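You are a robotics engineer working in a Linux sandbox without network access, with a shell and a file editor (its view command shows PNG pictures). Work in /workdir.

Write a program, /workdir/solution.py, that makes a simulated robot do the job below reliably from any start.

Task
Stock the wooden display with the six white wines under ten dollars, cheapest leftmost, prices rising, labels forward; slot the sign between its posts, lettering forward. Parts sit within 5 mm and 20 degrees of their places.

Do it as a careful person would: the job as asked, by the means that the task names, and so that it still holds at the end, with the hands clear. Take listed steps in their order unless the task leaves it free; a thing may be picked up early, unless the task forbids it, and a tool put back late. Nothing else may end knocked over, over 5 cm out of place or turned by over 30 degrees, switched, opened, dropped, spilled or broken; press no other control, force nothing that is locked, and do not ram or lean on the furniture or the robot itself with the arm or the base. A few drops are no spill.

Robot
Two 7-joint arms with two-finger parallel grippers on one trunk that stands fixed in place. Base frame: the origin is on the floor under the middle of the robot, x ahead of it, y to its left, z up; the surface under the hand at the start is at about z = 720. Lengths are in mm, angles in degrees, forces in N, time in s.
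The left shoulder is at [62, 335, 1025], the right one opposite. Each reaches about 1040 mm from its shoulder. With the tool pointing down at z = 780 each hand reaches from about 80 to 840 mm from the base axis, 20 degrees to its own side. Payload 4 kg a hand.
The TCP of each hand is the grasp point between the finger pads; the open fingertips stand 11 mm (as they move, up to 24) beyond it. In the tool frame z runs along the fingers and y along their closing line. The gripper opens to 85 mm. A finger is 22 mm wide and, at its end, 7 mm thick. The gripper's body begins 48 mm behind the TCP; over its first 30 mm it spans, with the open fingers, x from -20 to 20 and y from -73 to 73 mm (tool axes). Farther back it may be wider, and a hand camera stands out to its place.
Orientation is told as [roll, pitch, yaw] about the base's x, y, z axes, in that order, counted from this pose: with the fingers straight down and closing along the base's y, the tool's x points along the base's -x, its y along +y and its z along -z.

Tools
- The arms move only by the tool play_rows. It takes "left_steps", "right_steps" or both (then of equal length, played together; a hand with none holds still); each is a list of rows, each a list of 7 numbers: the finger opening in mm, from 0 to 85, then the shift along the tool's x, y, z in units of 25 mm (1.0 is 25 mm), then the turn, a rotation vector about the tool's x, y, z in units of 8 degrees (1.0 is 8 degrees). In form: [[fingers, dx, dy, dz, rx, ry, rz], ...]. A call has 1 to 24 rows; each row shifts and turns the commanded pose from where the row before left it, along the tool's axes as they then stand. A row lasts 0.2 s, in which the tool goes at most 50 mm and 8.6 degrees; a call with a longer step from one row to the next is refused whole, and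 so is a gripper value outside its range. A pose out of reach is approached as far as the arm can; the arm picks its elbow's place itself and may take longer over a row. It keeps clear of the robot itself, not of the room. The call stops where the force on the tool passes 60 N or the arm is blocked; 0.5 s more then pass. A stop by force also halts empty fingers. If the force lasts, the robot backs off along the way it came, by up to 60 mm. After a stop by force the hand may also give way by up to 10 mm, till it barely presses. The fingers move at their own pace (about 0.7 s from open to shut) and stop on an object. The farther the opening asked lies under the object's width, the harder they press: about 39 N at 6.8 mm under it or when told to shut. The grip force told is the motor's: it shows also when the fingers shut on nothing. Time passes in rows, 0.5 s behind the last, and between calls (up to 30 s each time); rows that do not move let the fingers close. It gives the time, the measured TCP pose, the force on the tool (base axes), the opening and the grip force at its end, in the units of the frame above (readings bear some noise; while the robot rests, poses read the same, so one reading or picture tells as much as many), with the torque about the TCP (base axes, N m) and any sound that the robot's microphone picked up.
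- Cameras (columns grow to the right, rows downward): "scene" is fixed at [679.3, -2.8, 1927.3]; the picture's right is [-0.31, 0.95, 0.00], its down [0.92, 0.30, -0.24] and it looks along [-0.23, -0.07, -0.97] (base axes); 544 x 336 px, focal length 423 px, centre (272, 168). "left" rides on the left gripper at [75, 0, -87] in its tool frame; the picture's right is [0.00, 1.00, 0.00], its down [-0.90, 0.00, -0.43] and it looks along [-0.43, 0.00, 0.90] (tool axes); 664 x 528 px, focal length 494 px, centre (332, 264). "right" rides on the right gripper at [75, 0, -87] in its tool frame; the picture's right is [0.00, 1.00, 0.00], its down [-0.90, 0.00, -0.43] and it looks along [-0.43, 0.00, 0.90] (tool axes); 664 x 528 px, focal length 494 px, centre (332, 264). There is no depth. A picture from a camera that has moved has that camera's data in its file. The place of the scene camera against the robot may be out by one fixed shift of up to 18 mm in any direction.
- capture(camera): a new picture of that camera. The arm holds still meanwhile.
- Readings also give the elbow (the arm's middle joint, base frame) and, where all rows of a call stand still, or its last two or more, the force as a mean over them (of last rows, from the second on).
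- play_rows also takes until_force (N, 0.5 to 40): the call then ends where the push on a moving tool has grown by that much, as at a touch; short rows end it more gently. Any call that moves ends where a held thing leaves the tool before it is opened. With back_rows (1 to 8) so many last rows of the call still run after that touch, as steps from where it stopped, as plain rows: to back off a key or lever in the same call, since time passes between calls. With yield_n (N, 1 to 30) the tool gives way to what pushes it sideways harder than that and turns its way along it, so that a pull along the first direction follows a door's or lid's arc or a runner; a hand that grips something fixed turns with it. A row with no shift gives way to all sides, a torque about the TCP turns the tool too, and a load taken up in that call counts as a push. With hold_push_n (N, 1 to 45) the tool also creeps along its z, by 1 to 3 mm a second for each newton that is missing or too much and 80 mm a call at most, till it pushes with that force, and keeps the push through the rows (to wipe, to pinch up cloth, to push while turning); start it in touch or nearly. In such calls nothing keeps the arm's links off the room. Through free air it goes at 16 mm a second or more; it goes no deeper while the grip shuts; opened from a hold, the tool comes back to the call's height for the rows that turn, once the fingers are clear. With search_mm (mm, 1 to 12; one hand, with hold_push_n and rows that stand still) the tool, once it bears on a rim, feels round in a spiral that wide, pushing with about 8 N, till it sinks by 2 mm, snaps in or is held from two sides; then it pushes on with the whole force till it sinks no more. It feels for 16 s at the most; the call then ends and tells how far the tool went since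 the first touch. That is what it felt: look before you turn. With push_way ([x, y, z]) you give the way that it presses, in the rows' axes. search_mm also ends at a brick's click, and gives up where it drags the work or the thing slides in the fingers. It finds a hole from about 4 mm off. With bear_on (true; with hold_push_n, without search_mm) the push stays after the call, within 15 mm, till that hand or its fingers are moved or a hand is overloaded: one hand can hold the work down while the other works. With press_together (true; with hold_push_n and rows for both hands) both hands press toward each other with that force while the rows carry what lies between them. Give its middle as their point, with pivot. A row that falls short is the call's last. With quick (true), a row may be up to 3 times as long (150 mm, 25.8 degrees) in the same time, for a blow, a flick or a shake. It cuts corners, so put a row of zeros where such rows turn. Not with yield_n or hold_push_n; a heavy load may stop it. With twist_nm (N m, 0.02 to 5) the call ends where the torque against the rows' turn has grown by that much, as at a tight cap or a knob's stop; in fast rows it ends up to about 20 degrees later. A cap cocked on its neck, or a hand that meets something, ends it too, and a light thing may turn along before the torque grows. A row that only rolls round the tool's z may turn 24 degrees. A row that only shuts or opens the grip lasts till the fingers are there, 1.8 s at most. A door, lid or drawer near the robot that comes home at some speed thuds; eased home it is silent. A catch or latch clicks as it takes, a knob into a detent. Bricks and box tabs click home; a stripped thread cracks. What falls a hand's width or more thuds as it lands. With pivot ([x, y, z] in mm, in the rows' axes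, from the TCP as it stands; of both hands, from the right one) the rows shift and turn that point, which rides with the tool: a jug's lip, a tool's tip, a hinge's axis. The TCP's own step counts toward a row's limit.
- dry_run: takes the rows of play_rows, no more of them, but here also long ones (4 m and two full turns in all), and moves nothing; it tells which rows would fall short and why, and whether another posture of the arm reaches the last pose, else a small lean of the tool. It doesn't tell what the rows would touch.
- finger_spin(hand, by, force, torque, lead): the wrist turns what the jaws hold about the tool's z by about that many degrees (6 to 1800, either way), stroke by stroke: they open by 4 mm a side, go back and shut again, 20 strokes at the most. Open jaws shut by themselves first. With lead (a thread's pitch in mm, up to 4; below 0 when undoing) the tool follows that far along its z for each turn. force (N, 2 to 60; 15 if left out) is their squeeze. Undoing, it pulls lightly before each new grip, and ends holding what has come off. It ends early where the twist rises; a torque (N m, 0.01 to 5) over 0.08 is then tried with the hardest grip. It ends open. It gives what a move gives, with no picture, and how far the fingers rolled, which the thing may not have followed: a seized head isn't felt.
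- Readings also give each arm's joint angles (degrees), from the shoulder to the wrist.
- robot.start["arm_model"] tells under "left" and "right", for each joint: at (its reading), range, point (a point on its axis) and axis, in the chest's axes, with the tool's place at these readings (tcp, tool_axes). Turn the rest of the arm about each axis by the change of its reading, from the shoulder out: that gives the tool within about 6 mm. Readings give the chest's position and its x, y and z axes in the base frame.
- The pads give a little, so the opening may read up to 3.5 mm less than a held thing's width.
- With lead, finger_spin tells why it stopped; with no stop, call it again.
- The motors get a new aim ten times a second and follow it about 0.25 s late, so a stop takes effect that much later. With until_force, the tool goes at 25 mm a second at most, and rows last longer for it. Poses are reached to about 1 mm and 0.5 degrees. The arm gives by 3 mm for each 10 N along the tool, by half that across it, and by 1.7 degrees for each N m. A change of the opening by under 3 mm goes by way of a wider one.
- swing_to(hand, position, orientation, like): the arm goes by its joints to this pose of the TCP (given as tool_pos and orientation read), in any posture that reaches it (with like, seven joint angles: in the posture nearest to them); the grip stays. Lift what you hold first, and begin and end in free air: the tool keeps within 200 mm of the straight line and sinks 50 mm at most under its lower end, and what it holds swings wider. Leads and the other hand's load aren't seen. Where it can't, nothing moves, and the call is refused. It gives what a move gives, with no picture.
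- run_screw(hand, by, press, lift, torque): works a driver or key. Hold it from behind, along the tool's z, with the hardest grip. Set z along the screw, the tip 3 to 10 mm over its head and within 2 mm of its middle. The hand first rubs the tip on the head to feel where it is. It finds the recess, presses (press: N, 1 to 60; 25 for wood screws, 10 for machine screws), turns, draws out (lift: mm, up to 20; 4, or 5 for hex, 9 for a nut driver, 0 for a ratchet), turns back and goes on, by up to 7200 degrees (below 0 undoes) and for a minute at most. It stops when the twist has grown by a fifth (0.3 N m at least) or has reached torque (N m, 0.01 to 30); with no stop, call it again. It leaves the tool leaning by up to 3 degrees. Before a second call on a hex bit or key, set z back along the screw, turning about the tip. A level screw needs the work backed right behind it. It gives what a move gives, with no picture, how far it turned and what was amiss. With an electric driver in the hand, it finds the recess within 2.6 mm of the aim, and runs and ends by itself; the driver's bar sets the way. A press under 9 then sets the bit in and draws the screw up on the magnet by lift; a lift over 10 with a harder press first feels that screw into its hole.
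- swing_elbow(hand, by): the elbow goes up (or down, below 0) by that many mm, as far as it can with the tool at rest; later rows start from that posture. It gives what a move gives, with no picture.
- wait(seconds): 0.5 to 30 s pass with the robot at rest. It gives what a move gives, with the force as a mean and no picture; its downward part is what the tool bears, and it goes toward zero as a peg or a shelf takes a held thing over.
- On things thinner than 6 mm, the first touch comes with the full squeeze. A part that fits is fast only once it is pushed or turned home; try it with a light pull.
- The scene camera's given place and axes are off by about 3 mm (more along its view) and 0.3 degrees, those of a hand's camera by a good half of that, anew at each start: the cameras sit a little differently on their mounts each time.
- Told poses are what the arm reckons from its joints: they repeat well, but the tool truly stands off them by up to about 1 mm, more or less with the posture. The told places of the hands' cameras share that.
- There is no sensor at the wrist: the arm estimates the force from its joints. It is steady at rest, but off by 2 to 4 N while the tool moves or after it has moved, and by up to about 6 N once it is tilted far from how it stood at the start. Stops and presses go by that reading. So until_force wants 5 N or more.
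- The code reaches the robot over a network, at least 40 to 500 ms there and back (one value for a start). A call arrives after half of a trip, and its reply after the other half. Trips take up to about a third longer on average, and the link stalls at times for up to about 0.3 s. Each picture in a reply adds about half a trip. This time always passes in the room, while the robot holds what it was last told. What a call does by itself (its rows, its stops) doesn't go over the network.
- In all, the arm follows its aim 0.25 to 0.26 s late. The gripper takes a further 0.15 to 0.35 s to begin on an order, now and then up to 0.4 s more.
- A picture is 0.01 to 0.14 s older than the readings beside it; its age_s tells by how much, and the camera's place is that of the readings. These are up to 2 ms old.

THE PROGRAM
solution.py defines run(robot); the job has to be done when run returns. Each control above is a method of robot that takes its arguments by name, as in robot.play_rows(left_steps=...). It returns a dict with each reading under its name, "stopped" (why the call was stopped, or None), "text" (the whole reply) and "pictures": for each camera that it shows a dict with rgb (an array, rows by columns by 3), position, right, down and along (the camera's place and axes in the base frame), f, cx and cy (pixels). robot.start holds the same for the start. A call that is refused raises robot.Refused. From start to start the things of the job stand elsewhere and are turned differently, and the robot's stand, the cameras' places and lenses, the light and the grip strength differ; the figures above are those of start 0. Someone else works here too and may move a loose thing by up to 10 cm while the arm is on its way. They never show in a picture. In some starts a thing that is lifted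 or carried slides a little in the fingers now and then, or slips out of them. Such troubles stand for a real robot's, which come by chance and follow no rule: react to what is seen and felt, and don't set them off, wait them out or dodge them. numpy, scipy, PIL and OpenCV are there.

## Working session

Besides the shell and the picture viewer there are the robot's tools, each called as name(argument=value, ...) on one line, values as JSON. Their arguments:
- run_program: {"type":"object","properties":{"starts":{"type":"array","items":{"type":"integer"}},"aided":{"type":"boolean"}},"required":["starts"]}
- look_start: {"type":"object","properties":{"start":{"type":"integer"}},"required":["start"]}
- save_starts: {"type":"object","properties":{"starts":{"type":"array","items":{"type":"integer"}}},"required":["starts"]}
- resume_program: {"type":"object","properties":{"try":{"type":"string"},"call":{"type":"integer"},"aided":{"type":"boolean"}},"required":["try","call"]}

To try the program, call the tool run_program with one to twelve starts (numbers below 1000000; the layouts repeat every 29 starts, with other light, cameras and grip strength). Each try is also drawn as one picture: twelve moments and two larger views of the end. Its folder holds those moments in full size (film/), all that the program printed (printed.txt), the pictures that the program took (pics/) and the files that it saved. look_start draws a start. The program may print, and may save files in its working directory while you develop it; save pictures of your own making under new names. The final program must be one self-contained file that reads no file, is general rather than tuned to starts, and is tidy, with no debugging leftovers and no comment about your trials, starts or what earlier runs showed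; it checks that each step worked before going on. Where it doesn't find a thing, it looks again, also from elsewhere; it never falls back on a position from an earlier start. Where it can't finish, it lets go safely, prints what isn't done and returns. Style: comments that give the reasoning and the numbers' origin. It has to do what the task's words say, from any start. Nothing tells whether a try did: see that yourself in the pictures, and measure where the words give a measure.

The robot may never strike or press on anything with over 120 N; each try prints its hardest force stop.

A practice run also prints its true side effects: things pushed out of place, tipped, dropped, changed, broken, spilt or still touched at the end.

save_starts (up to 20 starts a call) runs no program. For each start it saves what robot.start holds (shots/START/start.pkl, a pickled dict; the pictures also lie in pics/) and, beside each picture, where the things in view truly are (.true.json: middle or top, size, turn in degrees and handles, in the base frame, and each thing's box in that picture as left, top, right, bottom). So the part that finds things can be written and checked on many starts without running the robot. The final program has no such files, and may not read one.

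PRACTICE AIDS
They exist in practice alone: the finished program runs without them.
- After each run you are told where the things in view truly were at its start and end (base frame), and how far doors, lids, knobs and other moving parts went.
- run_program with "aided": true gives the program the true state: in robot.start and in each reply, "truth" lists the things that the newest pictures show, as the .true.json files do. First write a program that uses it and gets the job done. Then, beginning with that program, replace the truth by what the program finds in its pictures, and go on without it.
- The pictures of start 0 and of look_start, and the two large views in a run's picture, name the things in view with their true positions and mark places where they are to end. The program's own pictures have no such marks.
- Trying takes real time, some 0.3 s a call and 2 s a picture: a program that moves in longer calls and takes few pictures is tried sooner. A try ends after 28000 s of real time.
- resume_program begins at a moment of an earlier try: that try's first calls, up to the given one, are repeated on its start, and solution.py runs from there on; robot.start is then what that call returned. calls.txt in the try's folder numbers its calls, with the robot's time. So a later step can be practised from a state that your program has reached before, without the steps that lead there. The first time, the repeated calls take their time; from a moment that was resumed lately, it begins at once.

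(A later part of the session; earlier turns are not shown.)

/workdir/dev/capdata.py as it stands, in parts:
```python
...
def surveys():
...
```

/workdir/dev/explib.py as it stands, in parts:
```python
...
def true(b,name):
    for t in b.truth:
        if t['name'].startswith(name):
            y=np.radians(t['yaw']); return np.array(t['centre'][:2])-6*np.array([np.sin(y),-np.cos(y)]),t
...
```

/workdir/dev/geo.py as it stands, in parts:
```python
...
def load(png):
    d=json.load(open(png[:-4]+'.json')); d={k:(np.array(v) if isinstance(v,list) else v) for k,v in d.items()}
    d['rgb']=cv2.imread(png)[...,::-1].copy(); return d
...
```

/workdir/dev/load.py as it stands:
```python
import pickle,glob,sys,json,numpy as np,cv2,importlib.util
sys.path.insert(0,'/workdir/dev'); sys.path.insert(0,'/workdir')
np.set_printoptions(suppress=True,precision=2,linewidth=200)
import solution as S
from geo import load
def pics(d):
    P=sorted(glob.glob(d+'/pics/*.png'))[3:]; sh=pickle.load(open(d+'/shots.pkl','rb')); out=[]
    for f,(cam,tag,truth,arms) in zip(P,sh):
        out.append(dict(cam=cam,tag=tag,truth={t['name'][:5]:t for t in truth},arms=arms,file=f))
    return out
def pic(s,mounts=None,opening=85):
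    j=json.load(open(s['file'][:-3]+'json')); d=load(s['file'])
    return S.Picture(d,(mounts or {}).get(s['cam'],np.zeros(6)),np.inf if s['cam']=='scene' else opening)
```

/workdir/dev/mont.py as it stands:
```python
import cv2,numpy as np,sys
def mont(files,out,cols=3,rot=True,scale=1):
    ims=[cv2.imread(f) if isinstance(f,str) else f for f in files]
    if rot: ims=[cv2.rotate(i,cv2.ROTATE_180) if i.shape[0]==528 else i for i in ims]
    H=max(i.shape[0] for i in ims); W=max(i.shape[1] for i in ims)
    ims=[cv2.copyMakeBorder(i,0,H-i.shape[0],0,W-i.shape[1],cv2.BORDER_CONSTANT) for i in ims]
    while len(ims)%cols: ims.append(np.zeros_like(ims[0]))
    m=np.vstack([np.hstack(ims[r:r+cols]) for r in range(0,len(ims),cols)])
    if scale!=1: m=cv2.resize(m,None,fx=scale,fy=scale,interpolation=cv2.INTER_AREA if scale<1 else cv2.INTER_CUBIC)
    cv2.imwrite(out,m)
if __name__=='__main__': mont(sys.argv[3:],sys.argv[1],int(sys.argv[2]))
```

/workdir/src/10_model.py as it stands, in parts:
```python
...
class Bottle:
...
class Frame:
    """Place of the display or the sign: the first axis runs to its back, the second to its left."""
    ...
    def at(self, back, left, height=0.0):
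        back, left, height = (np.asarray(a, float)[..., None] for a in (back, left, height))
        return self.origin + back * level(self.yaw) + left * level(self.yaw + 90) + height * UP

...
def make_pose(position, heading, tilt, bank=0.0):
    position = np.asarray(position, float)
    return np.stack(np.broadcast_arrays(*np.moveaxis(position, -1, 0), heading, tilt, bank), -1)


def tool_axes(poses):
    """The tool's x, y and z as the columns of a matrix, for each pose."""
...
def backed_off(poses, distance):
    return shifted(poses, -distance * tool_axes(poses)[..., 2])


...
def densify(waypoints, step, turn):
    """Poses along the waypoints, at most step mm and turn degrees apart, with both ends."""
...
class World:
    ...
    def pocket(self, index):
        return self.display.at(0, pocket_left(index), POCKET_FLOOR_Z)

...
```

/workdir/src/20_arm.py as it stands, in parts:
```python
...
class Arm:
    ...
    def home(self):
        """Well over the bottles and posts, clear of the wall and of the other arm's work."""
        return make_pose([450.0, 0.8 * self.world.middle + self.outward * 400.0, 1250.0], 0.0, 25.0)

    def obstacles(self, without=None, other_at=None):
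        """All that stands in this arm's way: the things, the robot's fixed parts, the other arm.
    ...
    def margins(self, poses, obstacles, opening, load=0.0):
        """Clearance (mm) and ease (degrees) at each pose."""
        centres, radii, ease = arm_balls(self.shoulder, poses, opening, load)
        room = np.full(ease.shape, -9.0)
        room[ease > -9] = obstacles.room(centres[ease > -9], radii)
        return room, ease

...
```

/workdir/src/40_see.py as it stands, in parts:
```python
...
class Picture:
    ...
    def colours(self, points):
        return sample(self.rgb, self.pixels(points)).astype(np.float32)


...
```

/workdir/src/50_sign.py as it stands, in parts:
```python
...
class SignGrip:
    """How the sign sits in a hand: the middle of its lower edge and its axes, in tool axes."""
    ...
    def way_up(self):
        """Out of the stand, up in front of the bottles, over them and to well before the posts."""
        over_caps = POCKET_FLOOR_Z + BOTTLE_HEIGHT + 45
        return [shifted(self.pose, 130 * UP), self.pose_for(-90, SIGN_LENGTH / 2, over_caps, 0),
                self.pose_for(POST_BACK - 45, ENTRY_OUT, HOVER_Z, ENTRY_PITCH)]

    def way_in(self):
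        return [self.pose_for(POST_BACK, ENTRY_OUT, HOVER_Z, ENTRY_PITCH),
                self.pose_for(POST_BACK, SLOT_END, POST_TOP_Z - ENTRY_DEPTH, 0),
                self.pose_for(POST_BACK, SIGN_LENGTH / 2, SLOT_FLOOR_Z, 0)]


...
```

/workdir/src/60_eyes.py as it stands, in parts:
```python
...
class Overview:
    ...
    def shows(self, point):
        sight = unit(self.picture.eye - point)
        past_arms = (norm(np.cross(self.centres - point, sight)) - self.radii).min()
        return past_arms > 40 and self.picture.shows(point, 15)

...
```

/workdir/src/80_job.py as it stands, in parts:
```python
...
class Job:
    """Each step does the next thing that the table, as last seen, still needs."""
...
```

```bash
cd /workdir && for k in 1 12 13 15 19 35 4 14; do echo -n "$k: "; grep -h SURVEY runs/023_start$k/log.txt | sed 's/ SURVEY.*sign//' | tr '\n' ';' ; echo; done; cat > dev/signtest.py <<'EOF'
import sys; sys.path.insert(0,'/workdir/dev')
from capdata import *
def sign_truth(d,cur):
    for s in cur:
        if 'chalk' in s['truth']: return s['truth']['chalk']
    return next(s['truth']['chalk'] for s in pics(d) if 'chalk' in s['truth'])
def mounts(d):
    try: return pickle.load(open(d+'/mounts.pkl','rb'))
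    except Exception: return None
if __name__=='__main__':
    from mont import mont
    sv=[x for x in surveys() if x[0].endswith('023_start13')]; d,cur,T=sv[-1]; P=[pic(s,mounts(d)) for s in cur]
    ims=[]
    for d,cur,T in [sv[0],sv[-1]]:
        P=[pic(s,mounts(d)) for s in cur]
        x, y = np.meshgrid(np.arange(150, 900, 1.5), np.arange(-700, 700, 1.5), indexing="ij")
        points = np.dstack([x, y, np.full_like(x, 819)])
        shown = np.array([p.shows(points) for p in P]); light = np.array([p.colours(points)[..., 1] / p.brightness for p in P])
        light = np.float32(np.sum(np.minimum(light, 0.8) * shown, 0) / np.maximum(shown.sum(0), 1)); light[shown.sum(0) < 2] = 0.4
        ims.append(cv2.cvtColor(np.uint8(light*300),cv2.COLOR_GRAY2BGR))
    mont(ims,'tmp/a.png',2,rot=False)
EOF
python dev/signtest.py
```

```text
1: [45 74] [593.8 566.3] -90.14 9;[99 168] [367.3 -34.7] -1.28 10;[343 652] [364.3 -34.5] 0.00 10;
12: [47 80] [578.5 564.1] -90.17 9;[92 157] [364.3 -35.9] -0.04 9;[344 666] [364.4 -35.9] -0.03 10;
13: [47 83] [314.3 -35.8] 0.00 10;[158 305] [314.3 -35.6] 0.08 10;[331 633] [314.4 -35.7] 0.03 10;[433 851] [314.4 -35.6] 0.03 10;[489 952] [563.1 565. ] -90.11 10;[532 1022] [904.4 347. ] -1.33 10;[578 1101] [592.6 565. ] -90.13 10;[619 1172] [599.2 565. ] -90.10 10;[665 1245] [903.7 288.5] 0.13 10;[709 1318] [886.  238.9] -0.25 10;
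15: [46 66] [366.8 -34.9] 0.00 10;[290 501] [562.3 567.1] -89.99 10;[332 555] [366.6 -34.6] 0.02 10;
19: [45 79] [ 228.4 -698.6] -51.39 10;[299 597] [363.9  64.6] 0.00 10;
35: [50 73] [226.5 701.6] 85.20 10;[159 235] [220.6 679.9] 83.45 10;[295 467] [236.6 698.7] 85.72 10;[411 653] [365.7 -85.4] 0.00 10;[480 763] [365.8 -85.8] -0.01 10;
4: [46 71] [365.2 -34.6] 0.00 10;[214 333] [364.9 -34.6] -0.05 10;[286 452] [572.4 567.3] -89.99 10;[382 610] [364.9 -34.3] -0.01 10;[461 750] [365.2 -34.5] -0.03 10;[814 1185] [235.3 134.5] -6.93 10;[957 1456] [242.6 686.9] 3.93 10;[999 1517] [227.8 685.2] 85.52 10;[1041 1577] [551.7 567.7] -89.83 11;[1129 1698] [365.  -34.8] -0.08 10;
14: [45 67] [315.2 165.1] -0.13 10;[116 175] [321.1 155.2] -0.09 10;[154 220] [316.9 165.2] -1.15 10;[192 265] [315.  165.2] -0.17 10;[231 310] [315.2 164.9] -0.18 10;[272 362] [315.2 165.1] -0.10 10;[313 414] [315.1 164.9] -0.09 10;[352 464] [328.4 165. ] -4.53 10;[392 515] [315.1 165.3] -0.13 10;
```

View /workdir/tmp/a.png

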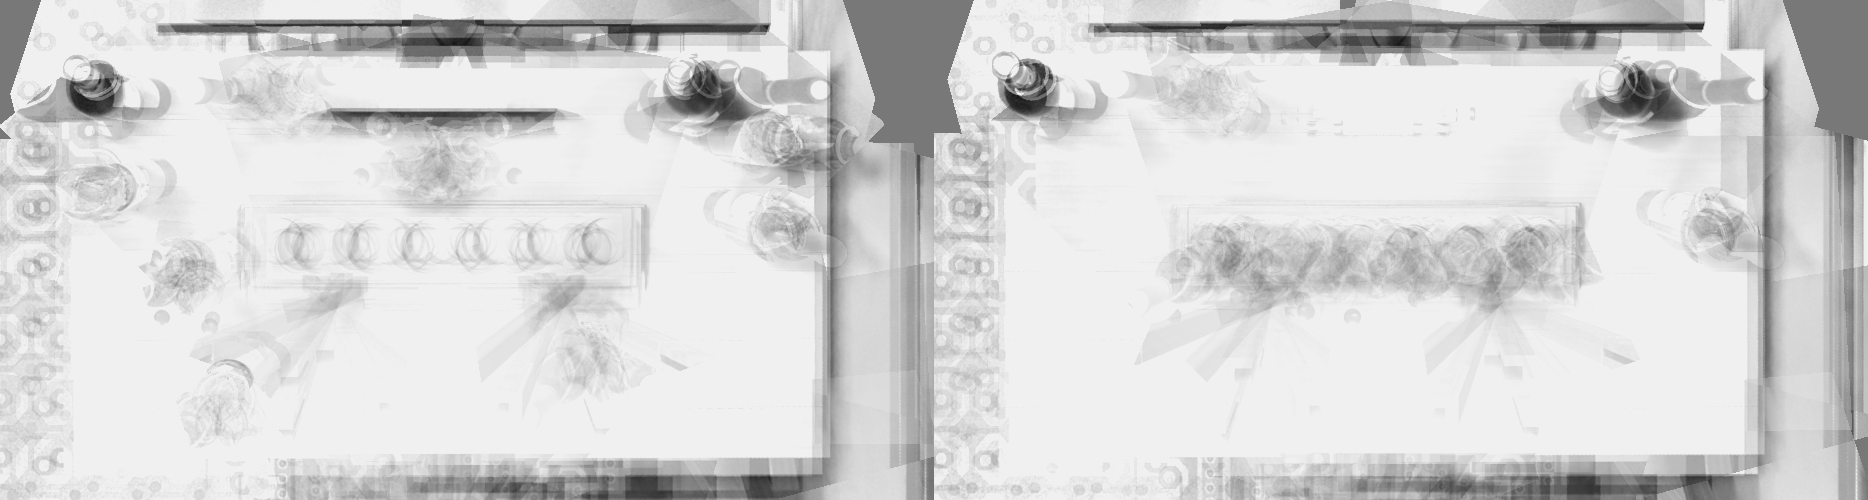

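```bash
cd /workdir && sed -n 433,447p runs/023_start13/calls.txt | tr '\n' ';'; ls runs/023_start13/film; python - <<'EOF'
import sys; sys.path.insert(0,'/workdir/dev')
from load import *
from mont import mont
sh=pics('/workdir/runs/023_start13')
i=[k for k,s in enumerate(sh) if s['tag']=='survey' and s['cam']=='scene']
k=i[4]
for s in sh[k-2:k+3]: print(s['file'][-14:],s['tag'],s['truth'].get('chalk'))
mont([sh[k-1]['file'],sh[k]['file'],sh[k+2]['file'],sh[k+8]['file']],'tmp/a.png',2)
EOF
```

```text
433 850.9 s play_rows;434 861.1 s play_rows;435 863.2 s play_rows;436 863.6 s capture;437 867.6 s play_rows;438 871.2 s swing_elbow;439 872.4 s play_rows;440 874.3 s play_rows;441 876.7 s play_rows;442 878.6 s play_rows;443 880.4 s play_rows;444 883.4 s play_rows;445 885.3 s play_rows;446 885.9 s capture;447 888.9 s play_rows;00_0s.png
01_77s.png
02_168s.png
03_292s.png
04_437s.png
05_532s.png
06_642s.png
07_785s.png
08_1011s.png
09_1109s.png
10_1242s.png
11_1319s.png
s/469_left.png survey {'name': 'chalkboard sign', 'centre': [315.0, -35.0, 773.0], 'size': [340.0, 6.0, 95.0], 'yaw': -90.0, 'tilt': 0, 'foot_top_z': [726.0, 821.0]}
/473_scene.png check_unmoved {'name': 'chalkboard sign', 'centre': [315.0, -35.0, 773.0], 'size': [340.0, 6.0, 95.0], 'yaw': -90.0, 'tilt': 0, 'foot_top_z': [726.0, 821.0]}
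/483_scene.png survey {'name': 'chalkboard sign', 'centre': [223.0, -30.0, 49.0], 'size': [340.0, 6.0, 95.0], 'yaw': -91.0, 'tilt': 90, 'foot_top_z': [46.0, 52.0]}
/485_right.png survey {'name': 'chalkboard sign', 'centre': [223.0, -30.0, 49.0], 'size': [340.0, 6.0, 95.0], 'yaw': -91.0, 'tilt': 90, 'foot_top_z': [46.0, 52.0]}
/487_right.png survey {'name': 'chalkboard sign', 'centre': [223.0, -30.0, 49.0], 'size': [340.0, 6.0, 95.0], 'yaw': -91.0, 'tilt': 90, 'foot_top_z': [46.0, 52.0]}
```

View /workdir/tmp/a.png

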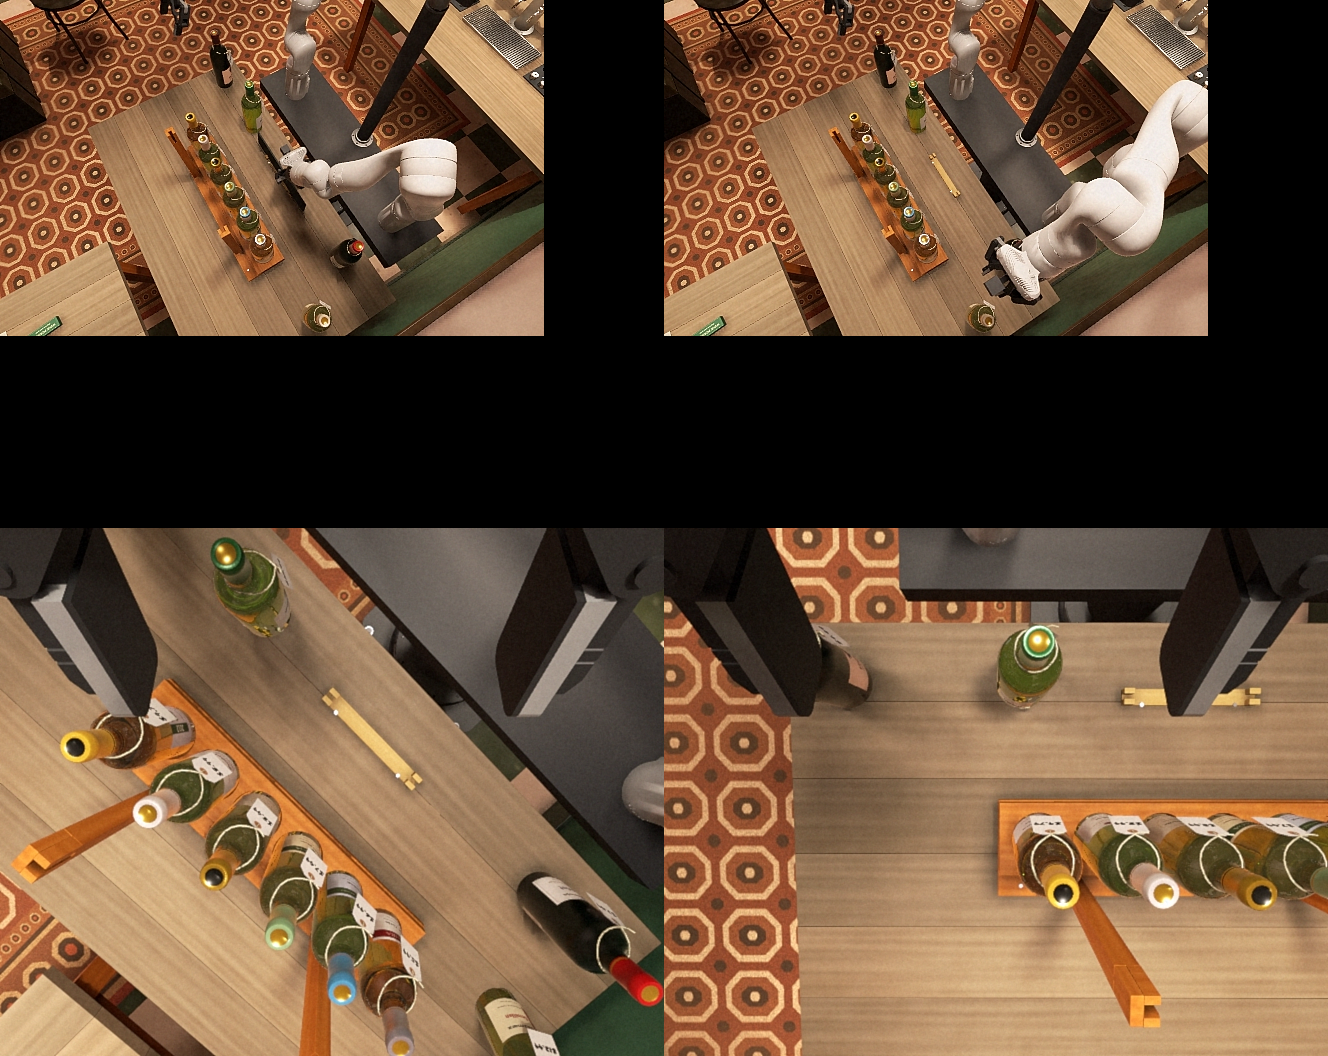

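View /workdir/runs/023_start13/film.png

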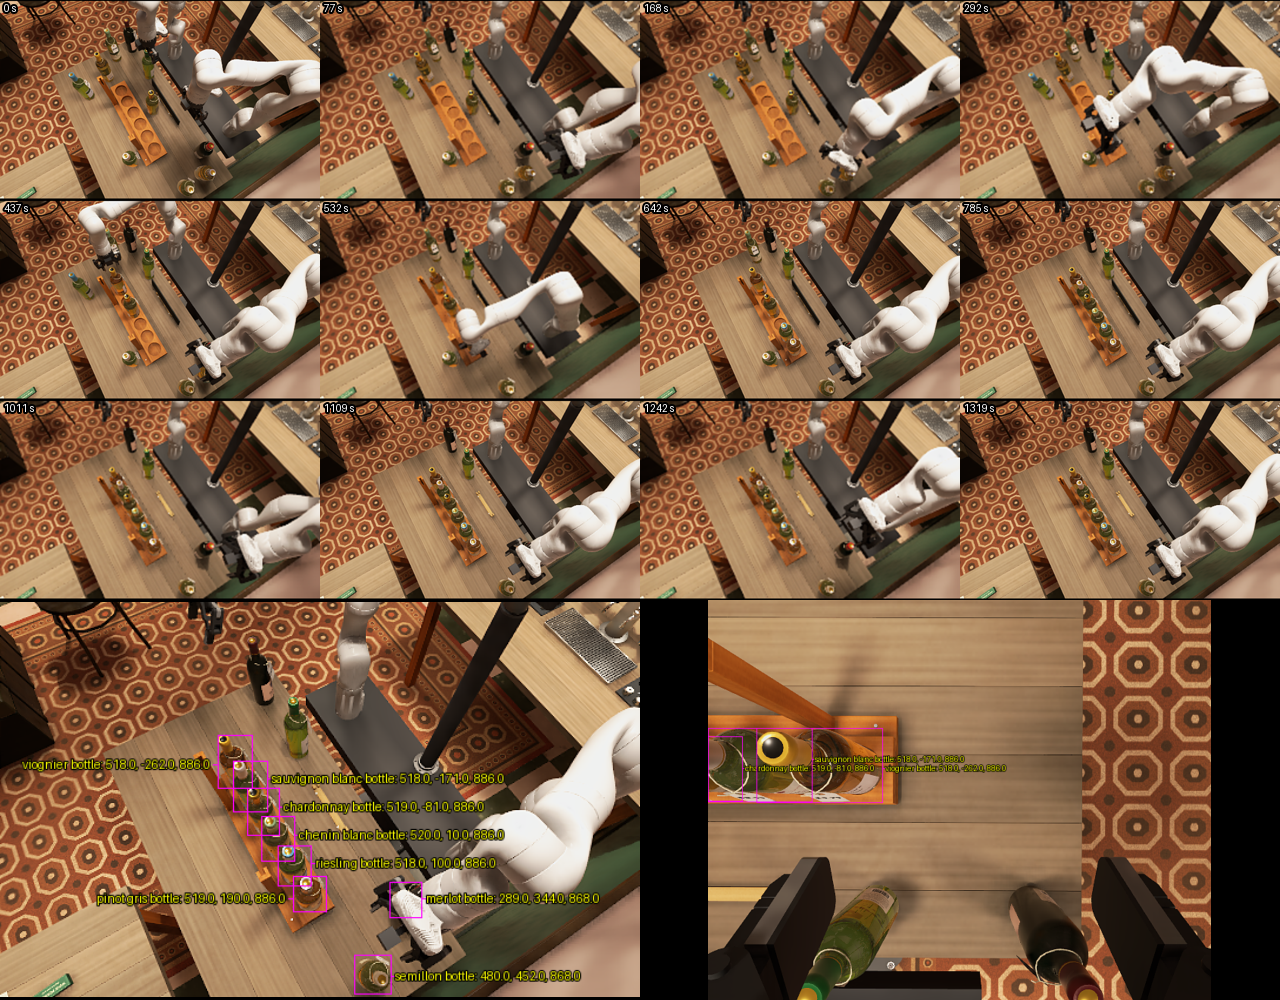

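```bash
cd /workdir && ls shots | tr '\n' ' '; cat > tmp/two.py <<'EOF'
import sys; sys.path.insert(0,'/workdir/dev')
from load import *
import itertools
seen=set()
for k in range(20):
    T={t['name'][:5]:t for t in (lambda j:j['things'] if isinstance(j,dict) else j)(json.load(open(glob.glob(f'/workdir/shots/{k}/pics/*scene.true.json')[0])))}
    sx,sy=T['chalk']['centre'][:2]
    if (sx,sy) in seen: continue
    seen.add((sx,sy))
for sx,sy in sorted(seen)+[(415,165),(415,-85),(315,-85)]:
    class R: start=pickle.load(open('/workdir/shots/2/start.pkl','rb'))
    j=S.Job(R); w=j.world; w.in_doubt=False
    w.display=S.Frame(np.array([sx+210.,sy,0]),0.); w.sign=S.Frame(np.array([sx,sy,726.]),0.)
    for (x,y),f in [((-20,378),-166),((-20,-248),156),((-20,-506),140),((171,487),-150)]: w.bottles.append(S.Bottle(np.array([sx+x,sy+y,720.]),f))
    for i in range(6): w.bottles.append(S.Bottle(w.pocket(i),180.))
    line=''
    for arm in j.arms:
        ob=arm.obstacles(w.sign,arm.other.home()); best={}
        for out,tilt,lean in itertools.product((70,100,130),np.arange(0,70,3.),(0,6,12)):
            pose=S.make_pose(w.sign.at(0,arm.outward*out,75),-90*arm.outward,tilt); tt=S.tool_axes(pose).T
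            g=S.SignGrip(arm,pose,tt@(w.sign.origin-pose[:3]),tt@w.sign.axes,lean)
            ps=S.densify([S.backed_off(pose,60),pose]+g.way_up()+g.way_in(),20,5)
            room,ease=arm.margins(ps,ob,40)
            if room.min()>8 and ease.min()>best.get(lean,(-99,))[0]: best[lean]=(round(float(ease.min()),1),out,int(tilt),round(float(room.min())))
        line+=' %s %s'%(arm.side[0],list(best.values()))
    print(sx,sy,line)
EOF
python tmp/two.py
```

```text
0 1 10 11 12 13 14 15 16 17 18 19 2 3 4 5 6 7 8 9 315.0 -35.0  l [(12.7, 100, 6, 44), (10.3, 130, 6, 17), (7.5, 70, 21, 56)] r [(8.9, 70, 6, 56), (11.7, 70, 0, 54), (3.0, 70, 15, 42)]
315.0 15.0  l [(9.2, 70, 9, 56), (13.1, 70, 3, 54), (4.2, 70, 18, 56)] r [(9.4, 100, 9, 30), (13.2, 70, 6, 54), (5.7, 70, 21, 25)]
315.0 65.0  l [(7.8, 70, 3, 55), (9.5, 70, 0, 54), (1.5, 70, 15, 55)] r [(12.9, 130, 6, 9), (9.4, 100, 12, 22), (8.8, 70, 24, 12)]
315.0 165.0  l [(-1.3, 130, 27, 22), (0.7, 70, 0, 55), (0.7, 70, 0, 54)] r [(8.4, 70, 21, 25), (6.4, 70, 24, 12)]
365.0 -85.0  l [(14.1, 70, 30, 56), (13.3, 100, 27, 46), (7.0, 130, 33, 23)] r [(11.1, 70, 9, 54), (7.8, 70, 18, 33), (-8.0, 70, 24, 12)]
365.0 -35.0  l [(12.6, 70, 24, 55), (11.7, 70, 27, 57), (6.5, 130, 30, 23)] r [(11.6, 70, 15, 42), (9.6, 70, 21, 25)]
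365.0 15.0  l [(11.8, 100, 12, 46), (10.6, 70, 21, 56), (5.7, 100, 30, 46)] r [(12.0, 70, 24, 13), (11.9, 70, 24, 12)]
365.0 65.0  l [(11.1, 70, 9, 54), (8.5, 70, 18, 56), (4.9, 70, 30, 57)] r [(12.1, 70, 24, 13), (3.1, 70, 24, 12)]
415.0 -85.0  l [(9.2, 100, 39, 14), (4.8, 70, 42, 19)] r [(1.2, 70, 24, 13)]
415 165  l [(9.4, 70, 33, 53), (2.7, 70, 39, 37)] r []
415 -85  l [(9.2, 100, 39, 14), (4.8, 70, 42, 19)] r [(1.2, 70, 24, 13)]
315 -85  l [(12.8, 100, 9, 45), (10.2, 100, 12, 46), (8.7, 70, 27, 56)] r [(6.8, 70, 0, 55), (7.7, 70, 0, 54), (1.3, 70, 12, 51)]
```

```bash
cd /workdir && cat > tmp/c.py <<'EOF'
import sys; sys.path.insert(0,'/workdir/dev')
from signtest import *
from mont import mont
sv=surveys(); ims=[]
for name,i in (('023_start1',0),('023_start35',0),('023_start15',1)):
    d,cur,T=[x for x in sv if x[0].endswith(name)][i]; P=[pic(s,mounts(d)) for s in cur]
    x, y = np.meshgrid(np.arange(150, 900, 2), np.arange(-700, 700, 2), indexing="ij")
    points = np.dstack([x, y, np.full_like(x, 819)]).astype(float)
    shown = np.array([p.shows(points) for p in P]); light = np.array([p.colours(points)[..., 1] / p.brightness for p in P])
    mean = np.float32(np.sum(np.minimum(light, 0.8) * shown, 0) / np.maximum(shown.sum(0), 1)); mean[shown.sum(0) < 2] = 0.4
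    mx=np.max(np.minimum(light,0.8)*shown,0); mx[shown.sum(0)<2]=0.4
    ims+=[cv2.cvtColor(np.uint8(l*300),cv2.COLOR_GRAY2BGR) for l in (mean,mx)]
mont(ims,'tmp/a.png',2,rot=False)
EOF
python tmp/c.py
```

```text
(no output)
```

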